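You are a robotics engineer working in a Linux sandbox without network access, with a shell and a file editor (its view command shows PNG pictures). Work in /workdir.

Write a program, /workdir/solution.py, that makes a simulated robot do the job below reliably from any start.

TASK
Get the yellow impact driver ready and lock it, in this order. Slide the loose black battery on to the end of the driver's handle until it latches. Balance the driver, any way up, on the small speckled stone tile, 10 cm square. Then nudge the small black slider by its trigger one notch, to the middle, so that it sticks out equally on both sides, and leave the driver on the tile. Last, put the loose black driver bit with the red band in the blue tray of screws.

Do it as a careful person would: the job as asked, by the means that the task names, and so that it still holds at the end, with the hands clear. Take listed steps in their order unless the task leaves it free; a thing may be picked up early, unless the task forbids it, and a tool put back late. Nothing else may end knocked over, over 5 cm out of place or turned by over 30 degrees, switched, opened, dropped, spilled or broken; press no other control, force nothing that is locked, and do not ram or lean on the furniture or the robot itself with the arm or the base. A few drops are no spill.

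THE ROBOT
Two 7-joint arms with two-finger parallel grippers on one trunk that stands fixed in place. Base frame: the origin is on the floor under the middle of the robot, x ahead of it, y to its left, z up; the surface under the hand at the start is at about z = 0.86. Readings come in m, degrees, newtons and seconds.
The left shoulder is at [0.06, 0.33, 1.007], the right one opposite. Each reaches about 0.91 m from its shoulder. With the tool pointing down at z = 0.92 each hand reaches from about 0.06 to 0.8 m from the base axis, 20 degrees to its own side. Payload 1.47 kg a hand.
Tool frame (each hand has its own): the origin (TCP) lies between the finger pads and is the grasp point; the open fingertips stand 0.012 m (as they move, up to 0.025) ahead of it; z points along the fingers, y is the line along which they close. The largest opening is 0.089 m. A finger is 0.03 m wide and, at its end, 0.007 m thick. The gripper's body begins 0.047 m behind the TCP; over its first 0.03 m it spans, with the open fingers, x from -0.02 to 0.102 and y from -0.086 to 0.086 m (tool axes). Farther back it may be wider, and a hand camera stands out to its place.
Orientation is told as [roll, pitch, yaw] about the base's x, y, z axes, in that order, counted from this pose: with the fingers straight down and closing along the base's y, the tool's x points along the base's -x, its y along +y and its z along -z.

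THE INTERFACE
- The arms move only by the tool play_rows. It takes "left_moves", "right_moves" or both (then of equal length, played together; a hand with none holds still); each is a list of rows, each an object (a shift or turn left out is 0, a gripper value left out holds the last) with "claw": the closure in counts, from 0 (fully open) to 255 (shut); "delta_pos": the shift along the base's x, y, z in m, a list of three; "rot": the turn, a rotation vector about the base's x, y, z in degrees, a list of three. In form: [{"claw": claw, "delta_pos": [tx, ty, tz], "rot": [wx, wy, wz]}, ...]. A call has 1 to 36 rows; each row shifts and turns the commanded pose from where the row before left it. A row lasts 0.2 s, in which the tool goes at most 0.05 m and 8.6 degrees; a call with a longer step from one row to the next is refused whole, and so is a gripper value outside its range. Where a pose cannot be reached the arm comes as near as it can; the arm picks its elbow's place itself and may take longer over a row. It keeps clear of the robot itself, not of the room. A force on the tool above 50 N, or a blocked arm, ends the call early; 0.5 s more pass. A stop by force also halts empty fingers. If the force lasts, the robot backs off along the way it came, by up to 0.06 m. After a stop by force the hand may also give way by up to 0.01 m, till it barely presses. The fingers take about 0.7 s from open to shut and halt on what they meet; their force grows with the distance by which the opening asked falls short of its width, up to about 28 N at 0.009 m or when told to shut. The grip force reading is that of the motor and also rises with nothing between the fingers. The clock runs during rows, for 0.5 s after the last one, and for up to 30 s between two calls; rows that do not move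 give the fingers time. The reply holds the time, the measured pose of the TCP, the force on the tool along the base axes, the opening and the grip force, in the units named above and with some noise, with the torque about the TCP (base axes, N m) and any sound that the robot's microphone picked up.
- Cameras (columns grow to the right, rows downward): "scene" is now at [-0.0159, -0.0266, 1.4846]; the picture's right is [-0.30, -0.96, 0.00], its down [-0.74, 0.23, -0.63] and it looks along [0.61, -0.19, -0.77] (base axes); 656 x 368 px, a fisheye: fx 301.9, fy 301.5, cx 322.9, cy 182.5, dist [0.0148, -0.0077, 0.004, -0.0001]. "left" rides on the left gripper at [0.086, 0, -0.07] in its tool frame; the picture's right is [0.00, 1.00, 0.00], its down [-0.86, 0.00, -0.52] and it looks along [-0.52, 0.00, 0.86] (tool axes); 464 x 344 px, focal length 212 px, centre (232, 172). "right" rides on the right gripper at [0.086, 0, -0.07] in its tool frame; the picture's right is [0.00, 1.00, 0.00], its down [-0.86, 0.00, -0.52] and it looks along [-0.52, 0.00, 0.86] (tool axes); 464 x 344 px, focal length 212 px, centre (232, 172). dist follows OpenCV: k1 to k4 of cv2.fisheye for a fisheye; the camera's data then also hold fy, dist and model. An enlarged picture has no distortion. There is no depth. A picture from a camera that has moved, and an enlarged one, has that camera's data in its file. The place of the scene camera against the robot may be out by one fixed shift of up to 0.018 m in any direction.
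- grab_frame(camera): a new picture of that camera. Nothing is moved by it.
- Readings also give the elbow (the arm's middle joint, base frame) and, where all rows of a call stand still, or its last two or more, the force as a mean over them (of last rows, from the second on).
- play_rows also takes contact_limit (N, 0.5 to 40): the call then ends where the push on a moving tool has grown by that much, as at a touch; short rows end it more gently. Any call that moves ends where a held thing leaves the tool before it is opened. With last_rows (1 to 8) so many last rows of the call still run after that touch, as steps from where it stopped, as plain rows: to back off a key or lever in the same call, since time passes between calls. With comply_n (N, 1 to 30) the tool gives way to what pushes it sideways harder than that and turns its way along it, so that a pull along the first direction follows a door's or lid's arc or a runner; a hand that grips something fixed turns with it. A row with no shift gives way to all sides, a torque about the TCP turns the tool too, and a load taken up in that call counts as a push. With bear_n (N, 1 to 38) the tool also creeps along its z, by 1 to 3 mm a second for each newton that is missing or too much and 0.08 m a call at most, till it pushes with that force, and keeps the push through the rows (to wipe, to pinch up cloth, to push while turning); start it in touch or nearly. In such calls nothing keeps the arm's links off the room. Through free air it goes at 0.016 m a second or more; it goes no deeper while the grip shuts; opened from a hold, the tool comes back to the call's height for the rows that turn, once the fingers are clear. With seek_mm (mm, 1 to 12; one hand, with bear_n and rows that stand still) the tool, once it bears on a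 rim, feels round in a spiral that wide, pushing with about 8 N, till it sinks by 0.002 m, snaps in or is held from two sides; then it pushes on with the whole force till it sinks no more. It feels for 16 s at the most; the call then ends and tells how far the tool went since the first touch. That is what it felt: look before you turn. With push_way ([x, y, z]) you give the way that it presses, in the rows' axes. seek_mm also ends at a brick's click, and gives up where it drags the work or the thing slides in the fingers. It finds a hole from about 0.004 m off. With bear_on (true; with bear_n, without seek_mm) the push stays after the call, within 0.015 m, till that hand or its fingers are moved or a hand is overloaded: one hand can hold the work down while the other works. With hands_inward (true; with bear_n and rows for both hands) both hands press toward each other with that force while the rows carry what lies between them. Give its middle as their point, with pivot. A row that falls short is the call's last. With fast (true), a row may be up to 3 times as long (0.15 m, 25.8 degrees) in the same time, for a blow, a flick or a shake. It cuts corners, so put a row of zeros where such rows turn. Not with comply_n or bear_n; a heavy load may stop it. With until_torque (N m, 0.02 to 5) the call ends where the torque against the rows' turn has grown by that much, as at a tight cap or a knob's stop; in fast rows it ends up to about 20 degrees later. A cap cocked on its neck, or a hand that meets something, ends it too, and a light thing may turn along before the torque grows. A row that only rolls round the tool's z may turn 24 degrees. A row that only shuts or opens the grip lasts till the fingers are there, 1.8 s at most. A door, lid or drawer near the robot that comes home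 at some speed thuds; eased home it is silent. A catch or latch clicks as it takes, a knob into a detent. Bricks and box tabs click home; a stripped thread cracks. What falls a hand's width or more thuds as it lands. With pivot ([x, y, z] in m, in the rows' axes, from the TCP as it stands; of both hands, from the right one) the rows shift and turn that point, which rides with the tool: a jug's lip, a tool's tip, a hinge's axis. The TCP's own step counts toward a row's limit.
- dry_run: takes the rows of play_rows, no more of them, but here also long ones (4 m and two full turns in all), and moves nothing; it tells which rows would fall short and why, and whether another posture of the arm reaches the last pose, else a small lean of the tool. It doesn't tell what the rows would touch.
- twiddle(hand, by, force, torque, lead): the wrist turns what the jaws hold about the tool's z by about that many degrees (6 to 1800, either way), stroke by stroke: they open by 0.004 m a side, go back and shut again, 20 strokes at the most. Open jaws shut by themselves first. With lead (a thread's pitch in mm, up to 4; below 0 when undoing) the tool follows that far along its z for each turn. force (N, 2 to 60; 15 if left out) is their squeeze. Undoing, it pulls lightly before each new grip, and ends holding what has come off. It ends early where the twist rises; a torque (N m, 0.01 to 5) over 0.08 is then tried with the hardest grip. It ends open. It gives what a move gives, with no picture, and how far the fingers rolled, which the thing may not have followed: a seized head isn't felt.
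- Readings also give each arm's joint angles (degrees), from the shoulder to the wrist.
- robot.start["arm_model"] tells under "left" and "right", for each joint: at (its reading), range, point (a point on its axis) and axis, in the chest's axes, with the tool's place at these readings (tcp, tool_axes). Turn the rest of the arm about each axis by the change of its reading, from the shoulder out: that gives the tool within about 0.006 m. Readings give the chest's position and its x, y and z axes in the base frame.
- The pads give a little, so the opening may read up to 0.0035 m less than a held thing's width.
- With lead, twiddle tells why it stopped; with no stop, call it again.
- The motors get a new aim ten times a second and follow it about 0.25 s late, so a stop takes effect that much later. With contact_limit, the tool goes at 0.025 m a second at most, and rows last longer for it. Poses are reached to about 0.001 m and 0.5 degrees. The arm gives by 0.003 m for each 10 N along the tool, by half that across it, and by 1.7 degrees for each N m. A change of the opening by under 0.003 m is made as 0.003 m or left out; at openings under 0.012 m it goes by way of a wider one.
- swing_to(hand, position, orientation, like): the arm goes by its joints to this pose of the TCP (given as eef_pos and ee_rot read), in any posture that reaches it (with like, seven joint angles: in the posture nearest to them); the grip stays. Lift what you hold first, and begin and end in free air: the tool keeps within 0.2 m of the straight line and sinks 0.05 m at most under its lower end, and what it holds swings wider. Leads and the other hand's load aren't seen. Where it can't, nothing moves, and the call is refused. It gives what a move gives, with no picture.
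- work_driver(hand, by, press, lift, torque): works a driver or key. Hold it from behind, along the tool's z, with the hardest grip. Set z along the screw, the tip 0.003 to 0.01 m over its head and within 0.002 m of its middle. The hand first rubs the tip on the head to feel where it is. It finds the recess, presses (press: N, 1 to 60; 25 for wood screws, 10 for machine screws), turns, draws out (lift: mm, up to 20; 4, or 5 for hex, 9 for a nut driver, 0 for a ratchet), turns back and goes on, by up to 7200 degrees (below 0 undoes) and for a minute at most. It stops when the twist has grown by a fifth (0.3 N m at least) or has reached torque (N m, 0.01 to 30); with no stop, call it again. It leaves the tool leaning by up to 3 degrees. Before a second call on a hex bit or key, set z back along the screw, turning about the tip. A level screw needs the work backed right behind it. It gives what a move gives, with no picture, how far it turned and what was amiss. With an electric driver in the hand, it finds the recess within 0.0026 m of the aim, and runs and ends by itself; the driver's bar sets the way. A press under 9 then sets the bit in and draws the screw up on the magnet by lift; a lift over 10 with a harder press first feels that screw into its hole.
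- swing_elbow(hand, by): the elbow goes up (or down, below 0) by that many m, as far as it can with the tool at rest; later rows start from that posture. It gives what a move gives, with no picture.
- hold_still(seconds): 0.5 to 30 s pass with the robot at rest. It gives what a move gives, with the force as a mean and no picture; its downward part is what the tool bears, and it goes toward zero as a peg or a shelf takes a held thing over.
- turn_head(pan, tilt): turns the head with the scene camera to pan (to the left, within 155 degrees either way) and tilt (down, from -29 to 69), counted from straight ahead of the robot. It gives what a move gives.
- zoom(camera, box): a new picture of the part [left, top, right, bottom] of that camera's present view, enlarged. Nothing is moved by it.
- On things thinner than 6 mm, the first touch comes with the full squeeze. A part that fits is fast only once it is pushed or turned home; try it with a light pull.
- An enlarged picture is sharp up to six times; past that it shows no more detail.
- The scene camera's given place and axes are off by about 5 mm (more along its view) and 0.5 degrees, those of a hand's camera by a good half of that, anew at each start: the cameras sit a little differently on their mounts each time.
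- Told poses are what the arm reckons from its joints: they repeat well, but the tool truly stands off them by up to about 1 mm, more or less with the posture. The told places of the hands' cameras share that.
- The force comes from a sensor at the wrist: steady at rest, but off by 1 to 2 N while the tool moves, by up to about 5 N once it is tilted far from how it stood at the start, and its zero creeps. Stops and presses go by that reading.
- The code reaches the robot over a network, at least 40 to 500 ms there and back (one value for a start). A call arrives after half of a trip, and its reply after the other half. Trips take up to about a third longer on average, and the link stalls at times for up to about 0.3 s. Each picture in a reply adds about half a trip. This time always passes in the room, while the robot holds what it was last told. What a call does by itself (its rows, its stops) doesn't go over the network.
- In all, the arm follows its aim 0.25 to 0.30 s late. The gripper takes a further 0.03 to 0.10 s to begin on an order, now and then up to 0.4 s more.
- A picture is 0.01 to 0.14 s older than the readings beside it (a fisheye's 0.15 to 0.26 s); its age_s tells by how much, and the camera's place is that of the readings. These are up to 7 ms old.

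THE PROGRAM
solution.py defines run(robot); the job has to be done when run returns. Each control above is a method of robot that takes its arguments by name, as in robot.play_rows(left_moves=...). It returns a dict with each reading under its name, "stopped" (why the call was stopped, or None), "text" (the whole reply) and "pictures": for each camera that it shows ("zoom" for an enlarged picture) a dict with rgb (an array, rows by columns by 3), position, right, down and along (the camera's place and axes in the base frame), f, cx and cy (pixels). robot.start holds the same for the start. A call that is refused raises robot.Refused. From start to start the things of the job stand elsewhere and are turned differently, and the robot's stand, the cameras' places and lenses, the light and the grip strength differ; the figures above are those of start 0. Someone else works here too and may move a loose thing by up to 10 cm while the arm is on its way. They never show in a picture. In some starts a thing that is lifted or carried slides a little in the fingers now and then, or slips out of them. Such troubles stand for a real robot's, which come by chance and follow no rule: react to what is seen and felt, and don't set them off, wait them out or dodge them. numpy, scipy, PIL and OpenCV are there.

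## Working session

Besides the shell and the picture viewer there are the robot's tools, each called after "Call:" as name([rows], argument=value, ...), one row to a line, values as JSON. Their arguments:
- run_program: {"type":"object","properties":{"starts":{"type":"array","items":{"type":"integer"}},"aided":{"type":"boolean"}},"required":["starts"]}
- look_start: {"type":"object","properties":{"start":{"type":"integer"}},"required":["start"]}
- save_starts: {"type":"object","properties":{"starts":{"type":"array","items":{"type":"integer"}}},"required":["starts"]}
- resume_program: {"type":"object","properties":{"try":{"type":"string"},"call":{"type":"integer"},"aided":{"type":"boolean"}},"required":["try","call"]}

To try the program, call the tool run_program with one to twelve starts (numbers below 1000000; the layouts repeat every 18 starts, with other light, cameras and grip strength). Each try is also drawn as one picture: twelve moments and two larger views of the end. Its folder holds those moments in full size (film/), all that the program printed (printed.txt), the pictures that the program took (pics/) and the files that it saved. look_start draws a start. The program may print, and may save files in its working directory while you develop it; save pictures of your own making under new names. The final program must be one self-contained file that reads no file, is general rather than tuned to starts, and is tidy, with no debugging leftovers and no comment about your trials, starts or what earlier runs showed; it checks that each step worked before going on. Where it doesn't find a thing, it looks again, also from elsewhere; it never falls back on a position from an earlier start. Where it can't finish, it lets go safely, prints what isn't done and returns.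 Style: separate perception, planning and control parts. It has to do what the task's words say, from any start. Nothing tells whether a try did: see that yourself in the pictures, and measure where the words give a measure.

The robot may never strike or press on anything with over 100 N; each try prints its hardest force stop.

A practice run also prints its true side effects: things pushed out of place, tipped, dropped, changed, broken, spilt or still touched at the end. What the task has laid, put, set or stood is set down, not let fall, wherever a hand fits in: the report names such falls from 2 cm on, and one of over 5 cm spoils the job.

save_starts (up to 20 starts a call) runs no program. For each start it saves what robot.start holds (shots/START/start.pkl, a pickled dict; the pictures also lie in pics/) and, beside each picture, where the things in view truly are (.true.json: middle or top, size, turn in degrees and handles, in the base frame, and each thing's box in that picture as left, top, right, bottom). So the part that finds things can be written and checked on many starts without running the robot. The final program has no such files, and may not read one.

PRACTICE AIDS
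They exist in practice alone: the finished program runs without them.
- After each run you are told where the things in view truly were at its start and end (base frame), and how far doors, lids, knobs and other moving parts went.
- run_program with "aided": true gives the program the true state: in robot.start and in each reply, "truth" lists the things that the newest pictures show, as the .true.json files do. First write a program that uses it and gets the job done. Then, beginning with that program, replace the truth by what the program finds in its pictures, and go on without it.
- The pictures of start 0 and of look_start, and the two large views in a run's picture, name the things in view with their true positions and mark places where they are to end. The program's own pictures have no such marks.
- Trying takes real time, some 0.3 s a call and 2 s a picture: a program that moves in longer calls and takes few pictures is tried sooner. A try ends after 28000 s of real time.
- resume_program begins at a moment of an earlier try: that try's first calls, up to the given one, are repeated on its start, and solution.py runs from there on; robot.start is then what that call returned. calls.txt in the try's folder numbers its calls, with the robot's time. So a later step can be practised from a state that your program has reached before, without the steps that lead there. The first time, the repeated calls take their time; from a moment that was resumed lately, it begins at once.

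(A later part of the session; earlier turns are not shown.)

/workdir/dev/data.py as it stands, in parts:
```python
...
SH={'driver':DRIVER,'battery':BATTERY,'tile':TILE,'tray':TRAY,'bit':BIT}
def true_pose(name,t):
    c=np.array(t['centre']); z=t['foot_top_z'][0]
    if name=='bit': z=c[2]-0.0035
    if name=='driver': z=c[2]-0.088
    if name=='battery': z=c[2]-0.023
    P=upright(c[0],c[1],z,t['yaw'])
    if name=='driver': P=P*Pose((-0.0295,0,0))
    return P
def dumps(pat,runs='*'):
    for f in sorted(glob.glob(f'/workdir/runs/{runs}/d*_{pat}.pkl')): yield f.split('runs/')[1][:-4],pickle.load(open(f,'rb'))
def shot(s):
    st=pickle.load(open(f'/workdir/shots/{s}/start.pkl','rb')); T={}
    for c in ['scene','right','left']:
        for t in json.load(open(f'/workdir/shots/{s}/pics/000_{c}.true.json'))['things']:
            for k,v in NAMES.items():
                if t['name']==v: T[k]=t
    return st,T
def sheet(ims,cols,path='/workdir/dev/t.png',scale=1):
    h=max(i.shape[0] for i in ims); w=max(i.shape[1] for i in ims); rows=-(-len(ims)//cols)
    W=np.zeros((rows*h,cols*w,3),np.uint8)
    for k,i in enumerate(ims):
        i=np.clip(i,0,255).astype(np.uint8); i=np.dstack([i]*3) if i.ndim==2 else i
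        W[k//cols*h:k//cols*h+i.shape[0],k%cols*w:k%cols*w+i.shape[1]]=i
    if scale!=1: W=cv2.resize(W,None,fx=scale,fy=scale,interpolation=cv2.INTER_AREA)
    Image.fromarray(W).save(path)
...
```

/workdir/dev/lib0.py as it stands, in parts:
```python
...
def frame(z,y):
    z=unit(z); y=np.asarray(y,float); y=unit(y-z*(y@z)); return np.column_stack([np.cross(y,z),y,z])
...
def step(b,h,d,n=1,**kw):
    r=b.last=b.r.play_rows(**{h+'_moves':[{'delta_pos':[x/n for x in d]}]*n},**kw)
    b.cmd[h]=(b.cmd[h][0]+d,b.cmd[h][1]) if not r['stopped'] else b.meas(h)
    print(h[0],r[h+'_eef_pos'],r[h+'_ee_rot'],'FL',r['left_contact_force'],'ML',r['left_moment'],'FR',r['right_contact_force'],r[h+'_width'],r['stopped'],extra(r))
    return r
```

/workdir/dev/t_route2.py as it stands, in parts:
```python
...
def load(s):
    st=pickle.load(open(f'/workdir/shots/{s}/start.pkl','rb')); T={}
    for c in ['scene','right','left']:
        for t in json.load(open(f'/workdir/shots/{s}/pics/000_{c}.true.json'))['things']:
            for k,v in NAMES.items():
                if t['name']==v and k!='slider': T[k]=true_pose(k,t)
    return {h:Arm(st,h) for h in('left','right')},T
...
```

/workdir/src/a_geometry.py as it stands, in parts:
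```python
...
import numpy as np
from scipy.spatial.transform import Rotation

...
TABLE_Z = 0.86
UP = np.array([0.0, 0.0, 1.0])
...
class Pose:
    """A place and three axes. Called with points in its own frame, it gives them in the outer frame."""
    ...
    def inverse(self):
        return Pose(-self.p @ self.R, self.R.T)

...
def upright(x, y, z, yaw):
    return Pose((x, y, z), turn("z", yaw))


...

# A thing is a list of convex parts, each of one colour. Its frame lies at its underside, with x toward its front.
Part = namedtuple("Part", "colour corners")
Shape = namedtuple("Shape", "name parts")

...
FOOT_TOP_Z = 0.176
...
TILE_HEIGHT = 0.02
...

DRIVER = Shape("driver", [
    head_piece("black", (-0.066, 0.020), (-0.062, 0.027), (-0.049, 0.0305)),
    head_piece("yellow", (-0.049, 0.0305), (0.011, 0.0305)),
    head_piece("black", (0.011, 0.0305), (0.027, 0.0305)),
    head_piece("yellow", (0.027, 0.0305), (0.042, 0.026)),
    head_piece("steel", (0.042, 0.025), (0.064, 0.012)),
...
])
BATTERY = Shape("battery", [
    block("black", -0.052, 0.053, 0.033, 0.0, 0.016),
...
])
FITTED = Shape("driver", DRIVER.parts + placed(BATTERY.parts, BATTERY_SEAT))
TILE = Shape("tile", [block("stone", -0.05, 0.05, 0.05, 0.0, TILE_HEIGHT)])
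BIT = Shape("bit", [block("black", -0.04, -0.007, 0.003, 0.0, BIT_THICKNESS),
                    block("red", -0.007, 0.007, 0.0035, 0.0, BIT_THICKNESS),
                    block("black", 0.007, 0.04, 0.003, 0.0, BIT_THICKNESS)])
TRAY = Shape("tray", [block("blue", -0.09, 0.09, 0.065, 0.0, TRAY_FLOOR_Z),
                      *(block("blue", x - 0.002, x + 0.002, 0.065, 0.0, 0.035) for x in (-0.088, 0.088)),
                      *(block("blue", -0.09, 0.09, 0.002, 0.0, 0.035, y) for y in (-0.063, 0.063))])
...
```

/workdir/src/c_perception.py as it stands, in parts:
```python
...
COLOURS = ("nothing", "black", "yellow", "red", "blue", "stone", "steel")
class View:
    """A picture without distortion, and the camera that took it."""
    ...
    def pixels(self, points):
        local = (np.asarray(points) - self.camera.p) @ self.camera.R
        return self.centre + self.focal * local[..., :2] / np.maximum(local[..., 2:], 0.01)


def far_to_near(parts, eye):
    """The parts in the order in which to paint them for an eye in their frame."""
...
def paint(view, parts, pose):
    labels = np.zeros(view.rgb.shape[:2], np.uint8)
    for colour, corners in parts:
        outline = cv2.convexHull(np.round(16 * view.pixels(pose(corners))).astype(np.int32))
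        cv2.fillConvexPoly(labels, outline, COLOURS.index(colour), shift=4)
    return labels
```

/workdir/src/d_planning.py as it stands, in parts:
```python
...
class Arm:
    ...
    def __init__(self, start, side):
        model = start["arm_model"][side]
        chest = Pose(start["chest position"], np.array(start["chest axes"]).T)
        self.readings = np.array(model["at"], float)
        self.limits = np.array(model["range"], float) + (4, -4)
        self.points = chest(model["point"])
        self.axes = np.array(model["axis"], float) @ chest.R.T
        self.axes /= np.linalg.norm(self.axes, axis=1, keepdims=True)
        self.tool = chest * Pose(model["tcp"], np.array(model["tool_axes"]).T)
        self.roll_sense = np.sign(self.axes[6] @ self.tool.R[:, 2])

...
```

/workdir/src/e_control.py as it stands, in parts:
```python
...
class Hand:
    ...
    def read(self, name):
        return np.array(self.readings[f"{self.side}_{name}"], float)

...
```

View /workdir/dev/t.png

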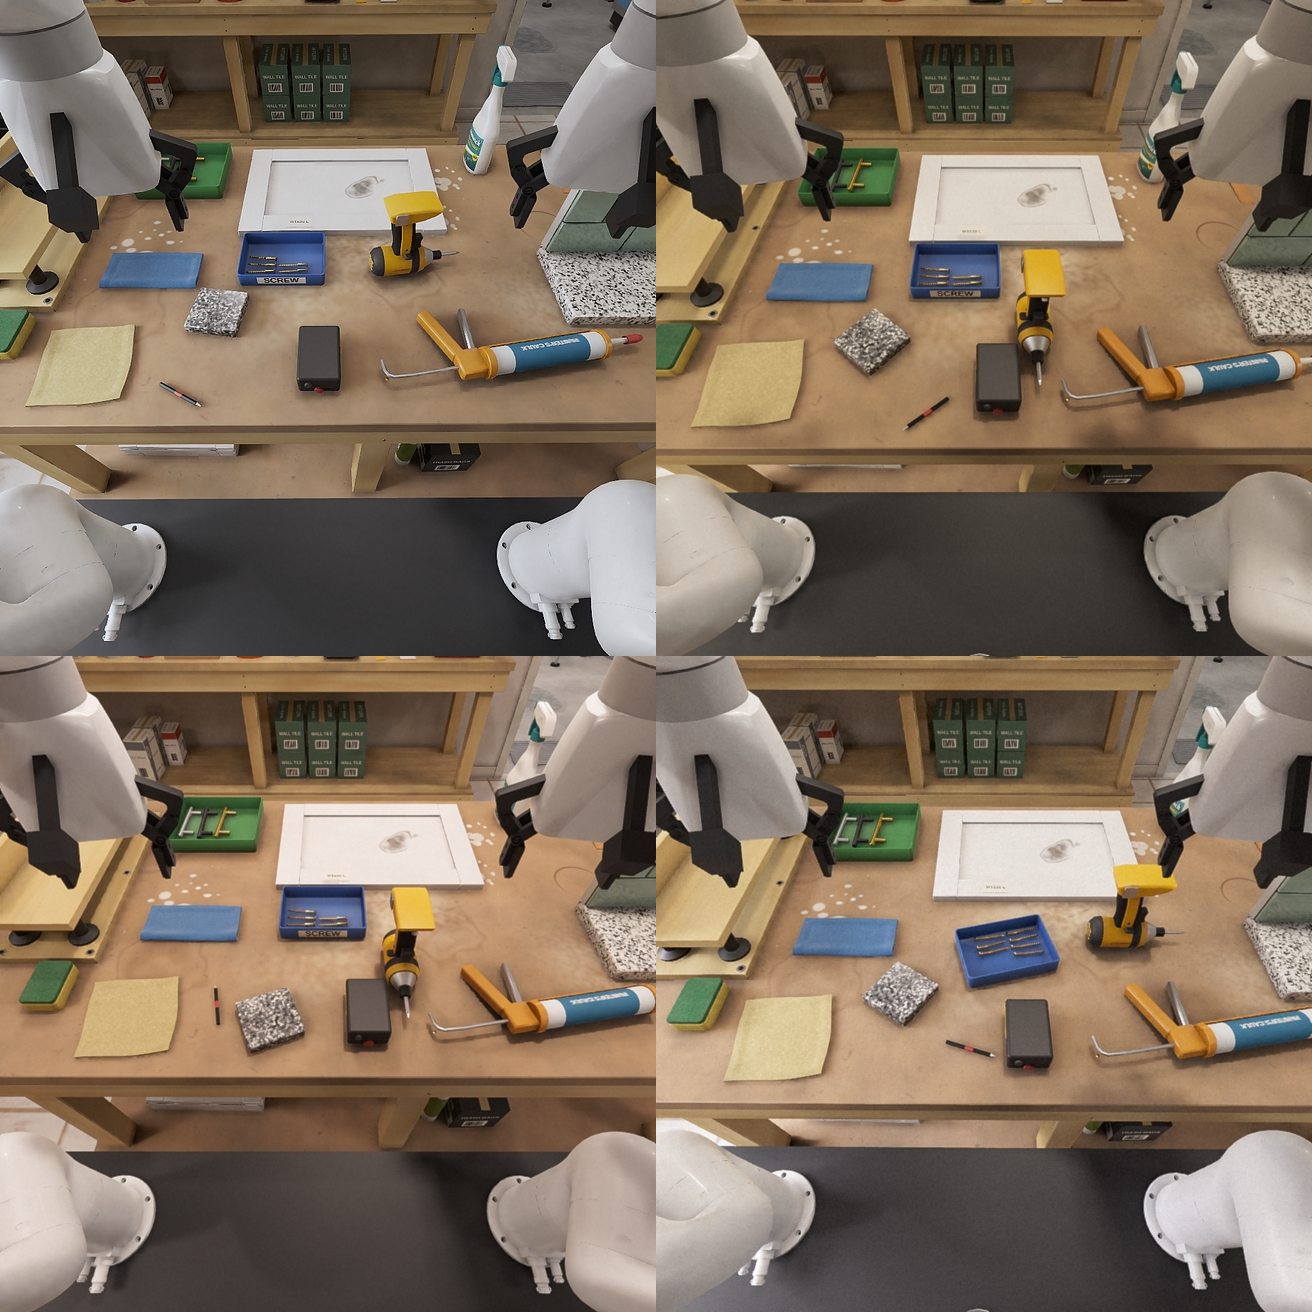

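```bash
cd /workdir; cat > dev/v1.py <<'E'
exec(open('/workdir/dev/data.py').read())
ims=[]
for n,d in dumps('*','019_start2'):
    if 'z' in d and 'slider' not in n: ims.append(View(d['z']).rgb)
    if n.endswith('d007_slider'): ims.append(View(d['z']).rgb)
sheet(ims,4,scale=0.85)
E
python dev/v1.py
```

```text
(no output)
```

View /workdir/dev/t.png

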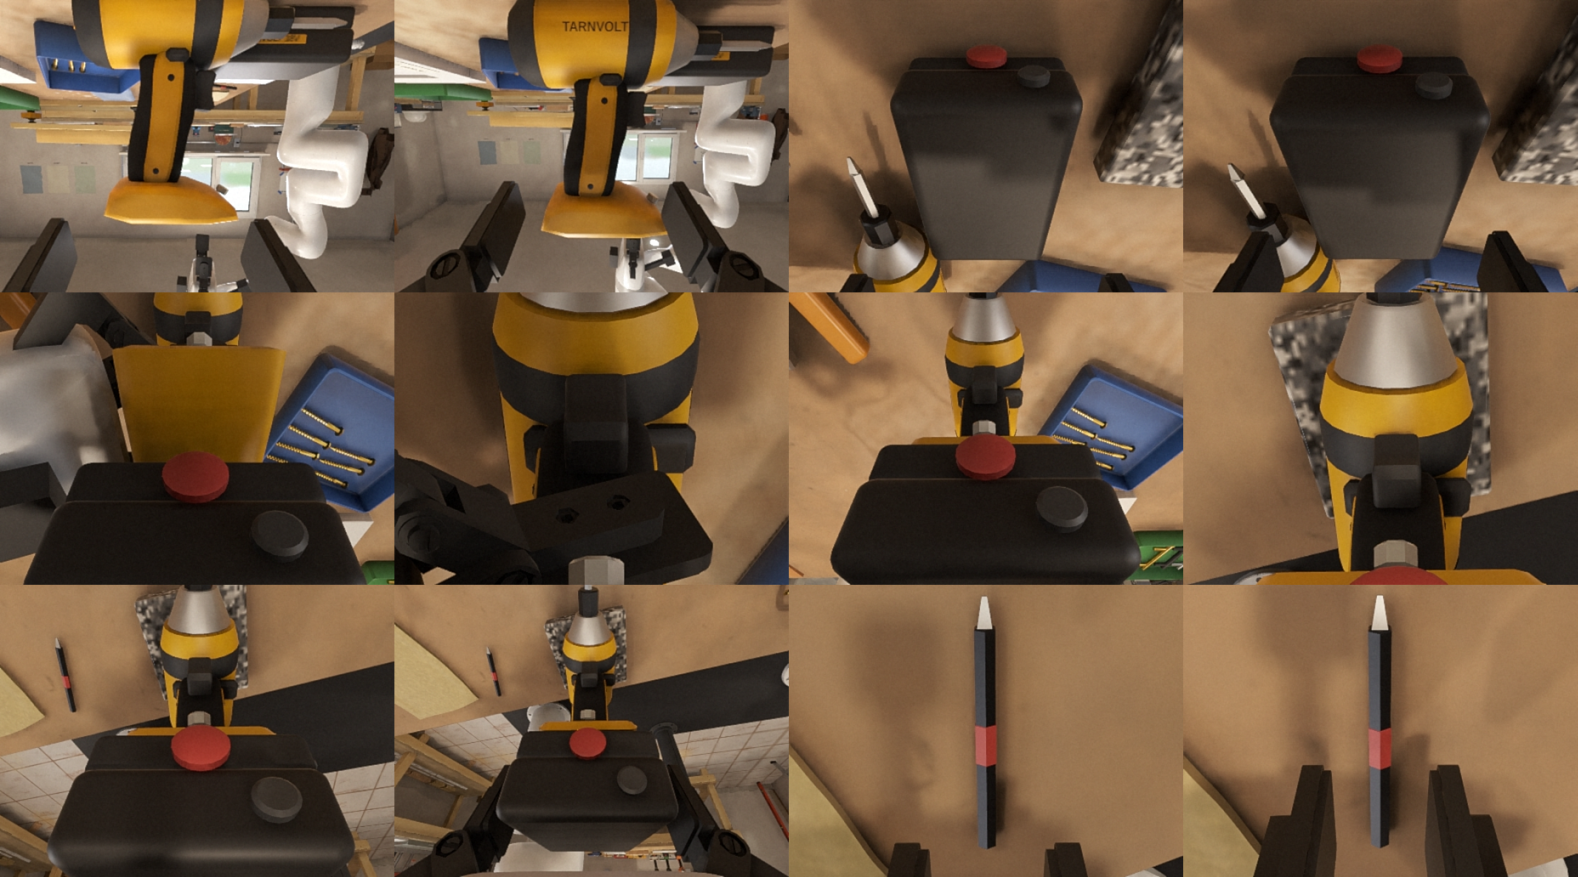

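```bash
cd /workdir; cat > dev/t_col.py <<'E'
exec(open('/workdir/dev/data.py').read())
G=np.array([(x,y,0.86) for x in np.arange(0.25,0.6,0.01) for y in np.arange(-0.3,0.3,0.01)])
def wood(v):
    uv=v.pixels(G).round().astype(int); H,W=v.rgb.shape[:2]; ok=(uv>=0).all(1)&(uv<(W,H)).all(1)
    c=v.rgb[uv[ok,1],uv[ok,0]]; hsv=cv2.cvtColor(c[None]/255,cv2.COLOR_RGB2HSV)[0]
    m=(hsv[:,0]>10)&(hsv[:,0]<42)&(hsv[:,1]>0.2)&(hsv[:,1]<0.6)&(hsv[:,2]>0.3)
    return np.median(c[m],0)
S={}
def add(k,px): 
    if len(px): S.setdefault(k,[]).append(px[np.random.choice(len(px),min(len(px),300))])
for run in sorted(glob.glob('/workdir/runs/01[5-9]*')):
    r=run.split('/')[-1]; W={}
    for n,d in dumps('*',r):
        vs=[]
        if d['tag']=='survey':
            for c in('scene','left','right'):
                v=View(d[c]); W.setdefault(c,wood(v))
                if 'd001' in n: vs+=[(c,v,k) for k in SH if k in d['truth']]
        elif d['tag'].startswith('look') and d['nparts']!=len(FITTED.parts) and 'tile' not in n: vs=[(n.split('_')[-1],View(d['z']),n.split('_')[-2])]
        for c,v,k in vs:
            if c not in W: continue
            P=true_pose(k,d['truth'][k]); lab=paint(v,far_to_near(SH[k].parts,P.inverse()(v.camera.p)),P)
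            rgb=v.rgb*(np.array([175,140,105])/W[c]); e=13 if d['tag']!='survey' else (5 if c!='scene' else 7)
            if c=='scene': continue
            for i,col in enumerate(COLOURS):
                m=cv2.erode((lab==i).astype(np.uint8),np.ones((e,e)))>0
                if i==0:
                    if k in('battery','bit') and d['tag']!='survey': add('table',rgb[m&(cv2.dilate(lab,np.ones((61,61)))>0)])
                else: add(col+'_'+k,rgb[m])
ims=[]
for k,px in sorted(S.items()):
    px=np.vstack(px); l=np.log(px+8); u=l[:,0]-l[:,1]; w=l[:,1]-l[:,2]; L=px.max(1)
    print(k,len(px),'u',np.percentile(u,[3,15,50,85,97]).round(2),'w',np.percentile(w,[3,15,50,85,97]).round(2),'max',np.percentile(L,[3,15,50,85,97]).round())
px=np.vstack([np.vstack(p) for p in S.values()]); l=np.log(px+8); u=l[:,0]-l[:,1]; w=l[:,1]-l[:,2]
A=np.full((700,700,3),255,np.uint8); B=A.copy(); C=A.copy()
for (uu,ww,p) in zip(u,w,px):
    col=tuple(int(x) for x in np.clip(p,0,235))
    cv2.circle(A,(int(300+uu*300),int(500-ww*300)),1,col,-1)
    cv2.circle(B,(int(300+(uu+ww)*180),int(690-p.max()*2.5)),1,col,-1)
for t in np.arange(-1,1.6,0.25):
    cv2.line(A,(int(300+t*300),0),(int(300+t*300),699),(0,200,0) if t else (0,0,0)); cv2.line(A,(0,int(500-t*300)),(699,int(500-t*300)),(0,200,0) if t else (0,0,0))
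    cv2.line(B,(int(300+t*180),0),(int(300+t*180),699),(0,200,0) if t else (0,0,0))
for t in range(0,255,25): cv2.line(B,(0,int(690-t*2.5)),(699,int(690-t*2.5)),(0,200,0))
sheet([A,B],2)
E
python dev/t_col.py
```

```text
black_battery 14400 u [0.05 0.07 0.09 0.14 0.24] w [0.02 0.04 0.07 0.11 0.22] max [26. 39. 71. 82. 95.]
black_bit 2961 u [-0.03  0.01  0.05  0.14  0.49] w [-0.1  -0.04 -0.    0.08  0.25] max [ 21.  26.  49.  95. 142.]
black_driver 15106 u [0.03 0.06 0.12 0.21 0.39] w [-0.01  0.02  0.08  0.19  0.82] max [17. 23. 39. 63. 95.]
blue_tray 8400 u [-0.44 -0.32 -0.15  0.16  0.22] w [-0.56 -0.48 -0.33  0.19  1.11] max [ 56.  82. 118. 168. 238.]
red_battery 6056 u [0.23 0.61 0.9  0.98 1.06] w [0.04 0.11 0.18 0.24 0.28] max [ 27.  57.  86. 105. 122.]
red_bit 2779 u [0.06 0.53 0.77 0.93 1.  ] w [-0.01  0.03  0.08  0.13  0.18] max [ 43. 135. 162. 189. 220.]
steel_driver 12096 u [0.04 0.08 0.13 0.19 0.24] w [-0.04  0.04  0.1   0.17  0.26] max [ 88. 101. 117. 146. 192.]
stone_tile 8107 u [0.01 0.04 0.07 0.12 0.22] w [0.01 0.03 0.06 0.11 0.23] max [ 49.  92. 145. 207. 237.]
table 8700 u [0.05 0.19 0.24 0.27 0.31] w [0.01 0.22 0.26 0.3  0.43] max [ 38.  73. 128. 177. 200.]
yellow_driver 15001 u [0.15 0.19 0.3  0.4  0.48] w [0.52 0.82 1.16 1.52 1.79] max [114. 150. 193. 233. 241.]
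```

View /workdir/dev/t.png

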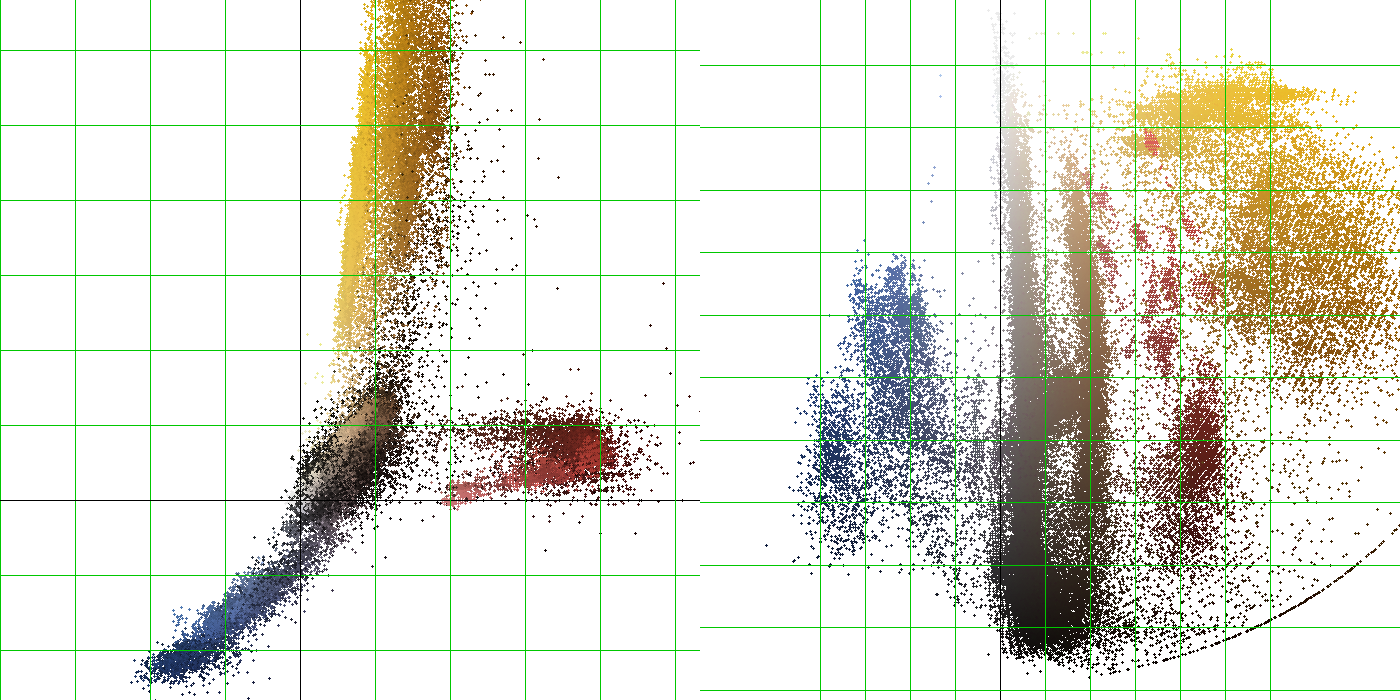

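```bash
cd /workdir; cat > src/c_perception.py <<'E'
# ======================================================================================================================
# Perception
# ======================================================================================================================

# Things are found by painting their shapes into a picture and counting the pixels that have the painted colour.
COLOUR_WEIGHTS = {"nothing": 0.0, "black": 0.7, "yellow": 1.0, "red": 2.0, "blue": 1.0, "stone": 1.0, "steel": 0.3}
COLOURS = list(COLOUR_WEIGHTS)
WEIGHTS = np.array(list(COLOUR_WEIGHTS.values()), np.float32)
TABLE_COLOUR = np.array([175.0, 140.0, 105.0])
TABLE_X, TABLE_Y = np.arange(0.2, 0.76, 0.002), np.arange(-0.46, 0.46, 0.002)


def ramp(value, none, full):
    return np.clip((value - none) / (full - none), 0, 1)


def colour_shares(rgb):
    """How surely each pixel of a white-balanced picture has each colour, from 0 to 1."""
    red, green, blue = np.moveaxis(np.log(rgb + 8), -1, 0)
    redness, yellowness, warmth, bright = red - green, green - blue, red - blue, rgb.max(-1)
    plain = ramp(np.abs(redness - yellowness), 0.3, 0.18)
    grey = plain * ramp(warmth, 0.42, 0.28) * ramp(warmth, -0.3, -0.15)
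    return {"nothing": np.full_like(bright, 0.5),
            "table": plain * ramp(warmth, 0.3, 0.4) * ramp(warmth, 0.85, 0.7) * ramp(bright, 35, 50),
            "black": np.maximum(grey * ramp(bright, 150, 110), ramp(bright, 52, 32)),
            "yellow": ramp(yellowness, 0.45, 0.65) * ramp(redness, 0.62, 0.48) * ramp(bright, 45, 75),
            "red": ramp(redness - yellowness, 0.2, 0.4) * ramp(bright, 30, 50),
            "blue": ramp(warmth, -0.05, -0.3) * ramp(yellowness, -0.1, -0.25),
            "stone": grey,
            "steel": grey * ramp(bright, 55, 85)}


def far_to_near(parts, eye):
    """The parts in the order in which to paint them for an eye in their frame."""
    if len(parts) < 2:
        return parts
    low = np.array([piece.corners.min(0) for piece in parts])
    high = np.array([piece.corners.max(0) for piece in parts])
    cuts = [(high[ahead, axis].max() - low[~ahead, axis].min(), axis, ahead)
            for axis in range(3) for level in (low + high)[:, axis]
            for ahead in [(low + high)[:, axis] < level] if ahead.any()]
    _, axis, below = min(cuts, key=lambda cut: cut[0])
    sides = [[piece for piece, is_below in zip(parts, below) if is_below == side] for side in (True, False)]
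    if eye[axis] < low[~below, axis].min():
        sides.reverse()
    return far_to_near(sides[0], eye) + far_to_near(sides[1], eye)


class View:
    """A picture without distortion, the camera that took it, and the evidence that it gives for each colour."""

    def __init__(self, picture, gain=1.0):
        self.rgb = cv2.GaussianBlur((picture["rgb"] * gain).astype(np.float32), (0, 0), 0.7)
        self.camera = Pose(picture["position"], np.column_stack([picture[axis] for axis in ("right", "down", "along")]))
        self.focal = picture["f"]
        self.centre = np.array([picture["cx"], picture["cy"]]) - 0.5
        self.size = np.array(self.rgb.shape[1::-1])
        self.shares = colour_shares(self.rgb)
        self.evidence = np.dstack([2 * self.shares[colour] - 1 for colour in COLOURS]) * WEIGHTS
        self.open = np.ones(self.rgb.shape[:2], bool)

    def pixels(self, points):
        local = (np.asarray(points) - self.camera.p) @ self.camera.R
        return self.centre + self.focal * local[..., :2] / np.maximum(local[..., 2:], 0.01)

    def sample(self, layer, points):
        """A layer's values where a grid of points appears; zero outside the picture and where it is masked."""
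        where = self.pixels(points).astype(np.float32)
        return cv2.remap((layer * self.open).astype(np.float32), where, None, cv2.INTER_LINEAR)

    def in_order(self, parts, pose):
        return far_to_near(parts, pose.inverse()(self.camera.p))

    def paint(self, parts, pose, border=0):
        """The colours' numbers in the window that the parts cover, and that window."""
        corners = self.pixels(pose(np.vstack([piece.corners for piece in parts])))
        low = np.clip(corners.min(0) - 1 - border, 0, self.size - 1).astype(int)
        high = np.clip(corners.max(0) + 2 + border, low + 1, self.size).astype(int)
        corners = np.round(16 * (corners - low)).astype(np.int32)
        labels, first = np.zeros((high - low)[::-1], np.uint8), 0
        for piece in parts:
            outline = cv2.convexHull(corners[first:first + len(piece.corners)])
            cv2.fillConvexPoly(labels, outline, COLOURS.index(piece.colour), shift=4)
            first += len(piece.corners)
        return labels, np.s_[low[1]:high[1], low[0]:high[0]]

    def mask(self, parts, pose, border=3):
        """Leaves out what these parts hide."""
        ahead = [piece for piece in parts if ((pose(piece.corners) - self.camera.p) @ self.camera.R[:, 2]).min() > 0.01]
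        if ahead:
            labels, window = self.paint(ahead, pose, border)
            hidden = cv2.dilate(labels, np.ones((2 * border + 1,) * 2, np.uint8)) > 0
            self.open[window][hidden] = False
            self.evidence[window][hidden] = 0

    def score(self, parts, pose):
        labels, window = self.paint(parts, pose)
        return float(np.take_along_axis(self.evidence[window], labels[..., None], 2).sum())

    def match(self, parts, pose):
        """How well the parts fit, from -1 to 1: inside by their colours, and around them by the lack of those."""
        parts = self.in_order(parts, pose)
        border = int(0.012 * self.focal / np.linalg.norm(pose.p - self.camera.p)) + 2
        labels, window = self.paint(parts, pose, border)
        weights = WEIGHTS[labels] * self.open[window]
        if weights.sum() < 25:
            return -1.0
        inside = self.score(parts, pose) / weights.sum()
        around = (cv2.dilate(labels, np.ones((2 * border + 1,) * 2, np.uint8)) > 0) & (labels == 0) & self.open[window]
        chief = COLOURS[np.bincount(labels.ravel(), weights.ravel()).argmax()]
        return inside - (self.shares[chief][window][around].mean() if around.any() else 0)


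def white_balance(picture):
    """The gains that give the table its usual colour in this camera's pictures."""
    view = View(picture)
    table = np.array([[(x, y, TABLE_Z) for x in TABLE_X[25:200:4]] for y in TABLE_Y[80:-80:4]])
    rgb = np.dstack([view.sample(view.rgb[..., channel], table) for channel in range(3)])
    hue, saturation, value = cv2.cvtColor(rgb / 255, cv2.COLOR_RGB2HSV).reshape(-1, 3).T
    wooden = (hue > 8) & (hue < 45) & (saturation > 0.15) & (saturation < 0.65) & (value > 0.25)
    return TABLE_COLOUR / np.median(rgb.reshape(-1, 3)[wooden], axis=0) if wooden.sum() > 50 else np.ones(3)


# The ways in which a pose may vary, as steps in its own frame: a shift and a rotation vector.
ON_TABLE = np.array([(0.008, 0, 0, 0, 0, 0), (0, 0.008, 0, 0, 0, 0), (0, 0, 0, 0, 0, 5)])


def varied(pose, step):
    return pose * Pose(step[:3], Rotation.from_rotvec(step[3:], degrees=True).as_matrix())


def polish(views, parts, pose, freedom=ON_TABLE, rounds=(1.0, 0.4)):
    """The pose near the given one that fits the views best."""
    for size in rounds:
        ordered = [view.in_order(parts, pose) for view in views]

        def misfit(amounts):
            trial = varied(pose, amounts @ freedom)
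            return -sum(view.score(order, trial) for view, order in zip(views, ordered))

        simplex = size * (np.vstack([np.zeros(len(freedom)), np.eye(len(freedom))]) - 0.25)
        best = minimize(misfit, simplex[0], method="Nelder-Mead",
                        options={"initial_simplex": simplex, "xatol": 0.08 * size, "fatol": np.inf, "maxfev": 200})
        pose = varied(pose, best.x @ freedom)
    return pose


def best_of(view, parts, poses):
    ordered = view.in_order(parts, poses[0])
    return max(poses, key=lambda pose: view.score(ordered, pose))


def sightings(view, shape, z, count=4):
    """Points at the height z over which the view shows a patch like the shape's sign."""
    colour, height, radius = shape.sign
    plane = np.stack([*np.meshgrid(TABLE_X, TABLE_Y), np.full((len(TABLE_Y), len(TABLE_X)), z + height)], axis=-1)
    plan = view.sample(view.shares[colour], plane)
    patch = cv2.GaussianBlur(plan, (0, 0), radius / 0.004) - 0.5 * cv2.GaussianBlur(plan, (0, 0), radius / 0.0013)
    points = []
    while len(points) < count and patch.max() > 0.15:
        peak = plane[np.unravel_index(patch.argmax(), patch.shape)]
        patch[np.linalg.norm(plane - peak, axis=2) < max(1.5 * radius, 0.015)] = 0
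        points.append(peak - height * UP)
    return points


def search(view, shape, z):
    """The shape's best pose anywhere on the table, and how well it matches."""
    found = [(-1.0, None)]
    for point in sightings(view, shape, z):
        poses = [upright(*point, yaw) for yaw in range(0, 360, 15)]
        pose = max(poses, key=lambda pose: view.score(view.in_order(shape.parts, pose), pose))
        for start in (pose, pose * upright(0, 0, 0, 180)):
            pose = polish([view], shape.parts, start, rounds=(1.0,))
            found.append((view.match(shape.parts, pose), pose))
    return max(found, key=lambda item: item[0])
E
python - <<'E'
import re
s=open('/workdir/src/a_geometry.py').read()
s=s.replace('from scipy.spatial','from scipy.optimize import minimize\nfrom scipy.spatial')
s=s.replace('Shape = namedtuple("Shape", "name parts")','Shape = namedtuple("Shape", "name sign parts")')
s=s.replace('# A thing is a list of convex parts, each of one colour. Its frame lies at its underside, with x toward its front.','# A thing is a list of convex parts, each of one colour. Its frame lies at its underside, with x toward its front.\n# Its sign is the colour, height and radius of a patch that shows over its middle.')
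s=s.replace('Shape("driver", [','Shape("driver", ("yellow", FOOT_TOP_Z, 0.03), [').replace('Shape("battery", [','Shape("battery", ("black", 0.04, 0.04), [').replace('Shape("driver", DRIVER.parts','Shape("driver", ("black", FOOT_TOP_Z + 0.04, 0.04), DRIVER.parts').replace('Shape("tile", [','Shape("tile", ("stone", TILE_HEIGHT, 0.05), [').replace('Shape("bit", [','Shape("bit", ("red", 0.004, 0.005), [').replace('Shape("tray", [','Shape("tray", ("blue", 0.02, 0.065), [')
open('/workdir/src/a_geometry.py','w').write(s)
E
cat >> dev/data.py <<'E'
def full(v,parts,P):
    lab,w=v.paint(v.in_order(parts,P),P); L=np.zeros(v.rgb.shape[:2],np.uint8); L[w]=lab; return L
SYM={'tile':90,'tray':180,'bit':180}
def err(name,P,T):
    d=T.inverse()(P.p)*1000; s=SYM.get(name,360); return np.r_[d[:2],(P.yaw-T.yaw+s/2)%s-s/2]
_G={}
def gain(n,c):
    r=n.split('/')[0]
    if r not in _G:
        d=pickle.load(open(f'/workdir/runs/{r}/d001_survey.pkl','rb')); _G[r]={k:white_balance(d[k]) for k in('scene','left','right')}
    return _G[r][c]
E
cat > dev/t_find.py <<'E'
exec(open('/workdir/dev/data.py').read())
for n,d in dumps('survey','01[89]*'):
    if 'd001' not in n: continue
    for c in ('scene','left','right'):
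        v=View(d[c],gain(n,c)); out=[]; t=time.process_time()
        for k,sh in SH.items():
            m,P=search(v,sh,TABLE_Z); T=true_pose(k,d['truth'][k])
            out.append('%s %.2f %s'%(k[:4],m,None if P is None else np.r_[(P.p-T.p)[:2]*1000,err(k,P,T)[2]].round().astype(int).tolist()))
        print(n[4:11],c[0],' '.join(out).replace(', ',','),'%.0fs'%(time.process_time()-t))
E
python dev/t_find.py
```

```text
start10 s driv 0.59 [-25,-1,1] batt 0.70 [-18,-5,1] tile 0.69 [-23,-9,1] tray 0.39 [-20,-7,0] bit 0.08 [-8,-249,29] 1s
start10 l driv 0.59 [-2,-3,1] batt 0.69 [-5,-4,-1] tile 0.87 [-4,-2,-1] tray 0.35 [3,-3,0] bit 0.09 [-5,-4,-2] 1s
start10 r driv 0.08 [-10,-10,-87] batt 0.72 [-2,9,0] tile 0.48 [280,-440,6] tray 0.44 [7,7,0] bit -0.61 [-2,-231,-15] 1s
start5/ s driv 0.70 [-7,9,0] batt 0.69 [-6,4,-3] tile 0.75 [-4,7,-2] tray 0.40 [-5,4,0] bit 0.08 [-1,-106,-39] 1s
start5/ l driv 0.70 [-4,6,-1] batt 0.64 [-3,4,0] tile 0.89 [0,4,1] tray 0.44 [4,5,0] bit 0.12 [-3,8,0] 1s
start5/ r driv 0.73 [-1,-1,-1] batt 0.67 [-2,2,1] tile 0.41 [324,-93,40] tray 0.09 [16,5,8] bit -0.11 [-3,3,4] 1s
start0/ s driv 0.61 [-13,13,-1] batt 0.65 [-13,10,-1] tile 0.77 [-7,10,0] tray 0.32 [-6,7,0] bit -0.01 [-87,-264,-79] 1s
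start0/ l driv -0.20 [-60,92,-68] batt 0.61 [-3,-3,0] tile 0.92 [-2,-2,1] tray 0.21 [8,0,1] bit -0.18 [297,-270,-46] 1s
start0/ r driv 0.64 [1,-1,-1] batt 0.58 [2,1,-1] tile 0.78 [5,2,-1] tray 0.05 [42,31,-83] bit -0.39 [314,-114,32] 1s
start11 s driv 0.54 [-15,9,1] batt 0.67 [-7,6,-2] tile 0.76 [-7,4,2] tray 0.42 [-3,4,-1] bit -0.04 [-38,-93,23] 1s
start11 l driv -0.59 [146,515,-83] batt 0.67 [-1,1,-1] tile 0.93 [0,2,0] tray 0.51 [6,1,1] bit -0.23 [0,1,4] 1s
start11 r driv 0.59 [-4,-2,2] batt 0.64 [-3,-1,0] tile 0.74 [6,8,-1] tray 0.49 [5,-4,0] bit 0.16 [-1,-4,1] 1s
start16 s driv 0.63 [-7,-7,0] batt 0.66 [-2,-9,-1] tile 0.74 [0,-13,4] tray 0.34 [0,-13,1] bit -0.07 [0,-10,-2] 1s
start16 l driv -0.15 [-47,97,-74] batt 0.63 [1,3,0] tile 0.90 [3,4,1] tray 0.36 [10,2,1] bit -0.27 [0,7,5] 1s
start16 r driv 0.47 [-2,1,-1] batt 0.65 [-4,2,0] tile 0.83 [-1,6,-1] tray 0.05 [12,4,9] bit -0.17 [345,-153,-5] 1s
start2/ s driv 0.67 [-5,12,1] batt 0.71 [-2,11,1] tile 0.79 [-1,7,2] tray 0.41 [-3,12,0] bit -0.09 [-21,-275,88] 1s
start2/ l driv 0.75 [5,3,1] batt 0.62 [3,0,1] tile 0.95 [4,1,0] tray 0.41 [8,1,1] bit -0.38 [179,-195,-89] 1s
start2/ r driv 0.77 [2,-1,-2] batt 0.67 [1,3,-1] tile 0.42 [438,18,7] tray 0.42 [16,105,25] bit -0.42 [346,-134,70] 1s
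start4/ s driv 0.71 [2,3,0] batt 0.73 [3,2,0] tile 0.79 [3,0,-1] tray 0.45 [8,2,1] bit -0.04 [1,0,-1] 1s
start4/ l driv 0.74 [4,-5,0] batt 0.69 [2,-4,0] tile 0.95 [3,-1,0] tray 0.49 [11,0,2] bit -0.06 [0,-3,-3] 1s
start4/ r driv 0.78 [-4,3,0] batt 0.69 [-8,6,0] tile 0.42 [365,-49,17] tray -0.04 [27,50,-78] bit 0.09 [-8,6,2] 1s
start8/ s driv 0.71 [-9,9,-1] batt 0.70 [-5,6,-2] tile 0.75 [0,7,1] tray 0.38 [-4,6,0] bit 0.16 [-166,23,76] 1s
start8/ l driv 0.77 [-1,-1,0] batt 0.65 [0,-2,-1] tile 0.86 [2,0,0] tray 0.29 [8,-2,0] bit -0.47 [-170,9,-61] 1s
start8/ r driv 0.72 [-1,0,0] batt 0.64 [-4,2,-1] tile 0.60 [0,2,1] tray -0.04 [40,46,-75] bit -0.45 [232,57,-58] 1s
```

```bash
cd /workdir; cat >> dev/data.py <<'E'
PAL={'table':(200,160,120),'black':(0,0,0),'yellow':(255,220,0),'red':(255,0,0),'blue':(0,60,255),'stone':(170,170,170)}
def classes(v):
    o=np.zeros(v.rgb.shape,np.float32)+(0,140,0)
    for k in ['table','stone','blue','black','yellow','red']:
        s=v.shares[k][...,None]; o=o*(1-s)+s*np.array(PAL[k])
    o[~v.open]=o[~v.open]*0.5+(127,0,127)
    return o
E
cat > dev/v1.py <<'E'
exec(open('/workdir/dev/data.py').read())
ims=[]
for n,d in dumps('survey','019_start[08]'):
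    if 'd001' not in n: continue
    for c in('scene','left','right'):
        v=View(d[c],gain(n,c)); o=v.rgb
        for k,sh in SH.items():
            if c!='scene': o=outline(o,full(v,sh.parts,true_pose(k,d['truth'][k])))
        if c=='scene': ims+=[o[130:474,60:524],classes(v)[130:474,60:524]]
        else: ims+=[o,classes(v)]
sheet(ims,4,scale=0.95)
E
python dev/v1.py
```

```text
(no output)
```

View /workdir/dev/t.png

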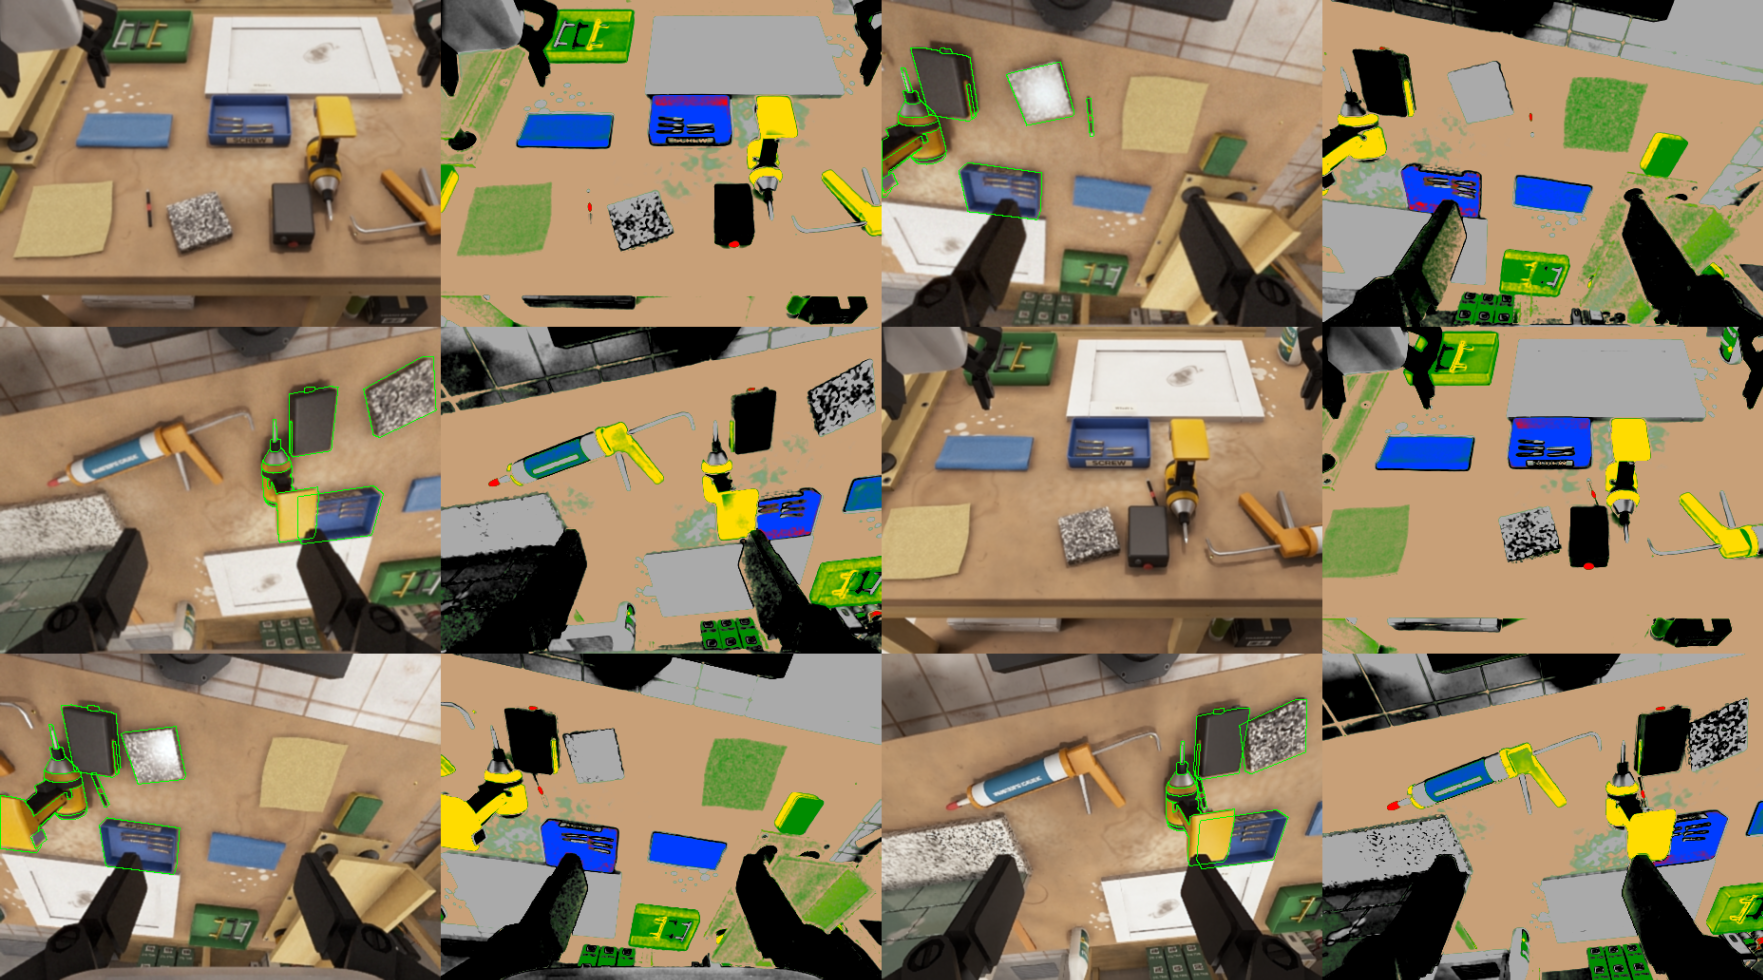

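```bash
cd /workdir; cat > dev/v1.py <<'E'
exec(open('/workdir/dev/data.py').read())
for s in range(0,18,2):
    st,T=shot(s); out=[]
    for c in('left','right'):
        p=st['pictures'][c]; v=View(p,white_balance(p)); l=np.log(v.rgb+8); u=l[...,0]-l[...,1]; w=l[...,1]-l[...,2]
        lab=full(v,TRAY.parts,true_pose('tray',T['tray']))>0; b=cv2.erode((v.shares['blue']>0.6).astype(np.uint8),np.ones((3,3)))>0
        for m in (b&lab,b&~cv2.dilate(lab.astype(np.uint8),np.ones((15,15))).astype(bool)):
            out.append(np.percentile((u-w)[m],[5,50,95]).round(2).tolist() if m.sum()>50 else None)
    print(s,out)
print(T['battery'],T['driver'],T['slider'],T['bit'],T['tray'])
ims=[]
for n,d in list(dumps('*','019_start4')):
    if n[-25:].split('/')[-1][:4] in('d003','d005','d007','d012','d013','d019'):
        v=View(d['z']); k='battery' if 'battery' in n else 'driver'; sh=SH[k] if n.split('/')[1]<'d008' else FITTED
        ims.append(outline(cv2.resize(v.rgb,None,fx=1,fy=1),full(v,sh.parts,true_pose(k,d['truth'][k]))))
sheet(ims,3,scale=1.25)
E
python dev/v1.py
```

```text
0 [[0.15, 0.21, 0.35], [-0.05, -0.03, 0.01], [0.14, 0.18, 0.34], [-0.3, 0.01, 0.2]]
2 [[0.13, 0.18, 0.24], [-0.04, -0.02, 0.01], [0.13, 0.18, 0.25], [-0.31, 0.01, 0.21]]
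4 [[0.12, 0.18, 0.25], [-0.05, -0.02, 0.01], [0.09, 0.17, 0.26], [-0.32, 0.01, 0.2]]
6 [[0.06, 0.16, 0.21], [-0.08, -0.05, -0.0], [0.08, 0.15, 0.22], [-0.33, 0.01, 0.17]]
8 [[0.15, 0.19, 0.24], [-0.04, -0.02, 0.01], [0.09, 0.16, 0.2], [-0.33, -0.26, 0.03]]
10 [[0.07, 0.13, 0.19], [-0.08, -0.04, 0.01], [0.06, 0.13, 0.18], None]
12 [[0.09, 0.15, 0.23], [-0.08, -0.06, -0.04], [0.09, 0.15, 0.25], [-0.32, -0.03, 0.19]]
14 [[0.14, 0.17, 0.22], [-0.06, -0.04, -0.02], [0.11, 0.16, 0.23], [-0.35, 0.0, 0.15]]
16 [[0.08, 0.12, 0.21], [-0.12, -0.09, -0.06], [0.1, 0.17, 0.29], [-0.01, 0.16, 0.23]]
{'name': 'yellow impact driver battery', 'centre': [0.315, -0.08, 0.883], 'size': [0.114, 0.074, 0.046], 'yaw': 180.0, 'tilt': 0, 'foot_top_z': [0.86, 0.906], 'box': [88, 21, 155, 98]} {'name': 'yellow impact driver', 'centre': [0.39, -0.15, 0.948], 'size': [0.19, 0.061, 0.176], 'yaw': 180.0, 'tilt': 0, 'foot_top_z': [0.86, 1.036], 'handles': [[0.43, -0.15, 0.977]], 'box': [12, 49, 127, 183]} {'name': 'yellow impact driver direction slider', 'centre': [0.419, -0.146, 0.918], 'handles': [[0.419, -0.122, 0.917]], 'moves': 'slides', 'axis': [0.0, 1.0, 0.0], 'now': 0.004, 'shut_open': [-0.004, 0.004], 'box': [101, 122, 112, 131]} {'name': 'driver bit', 'centre': [0.314, 0.08, 0.864], 'size': [0.081, 0.006, 0.007], 'yaw': 96.0, 'tilt': 0, 'foot_top_z': [0.86, 0.867], 'box': [196, 56, 246, 65]} {'name': 'screw tray', 'centre': [0.581, -0.019, 0.877], 'size': [0.18, 0.13, 0.035], 'yaw': -91.0, 'tilt': 0, 'foot_top_z': [0.86, 0.895], 'box': [136, 158, 219, 212]}
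```

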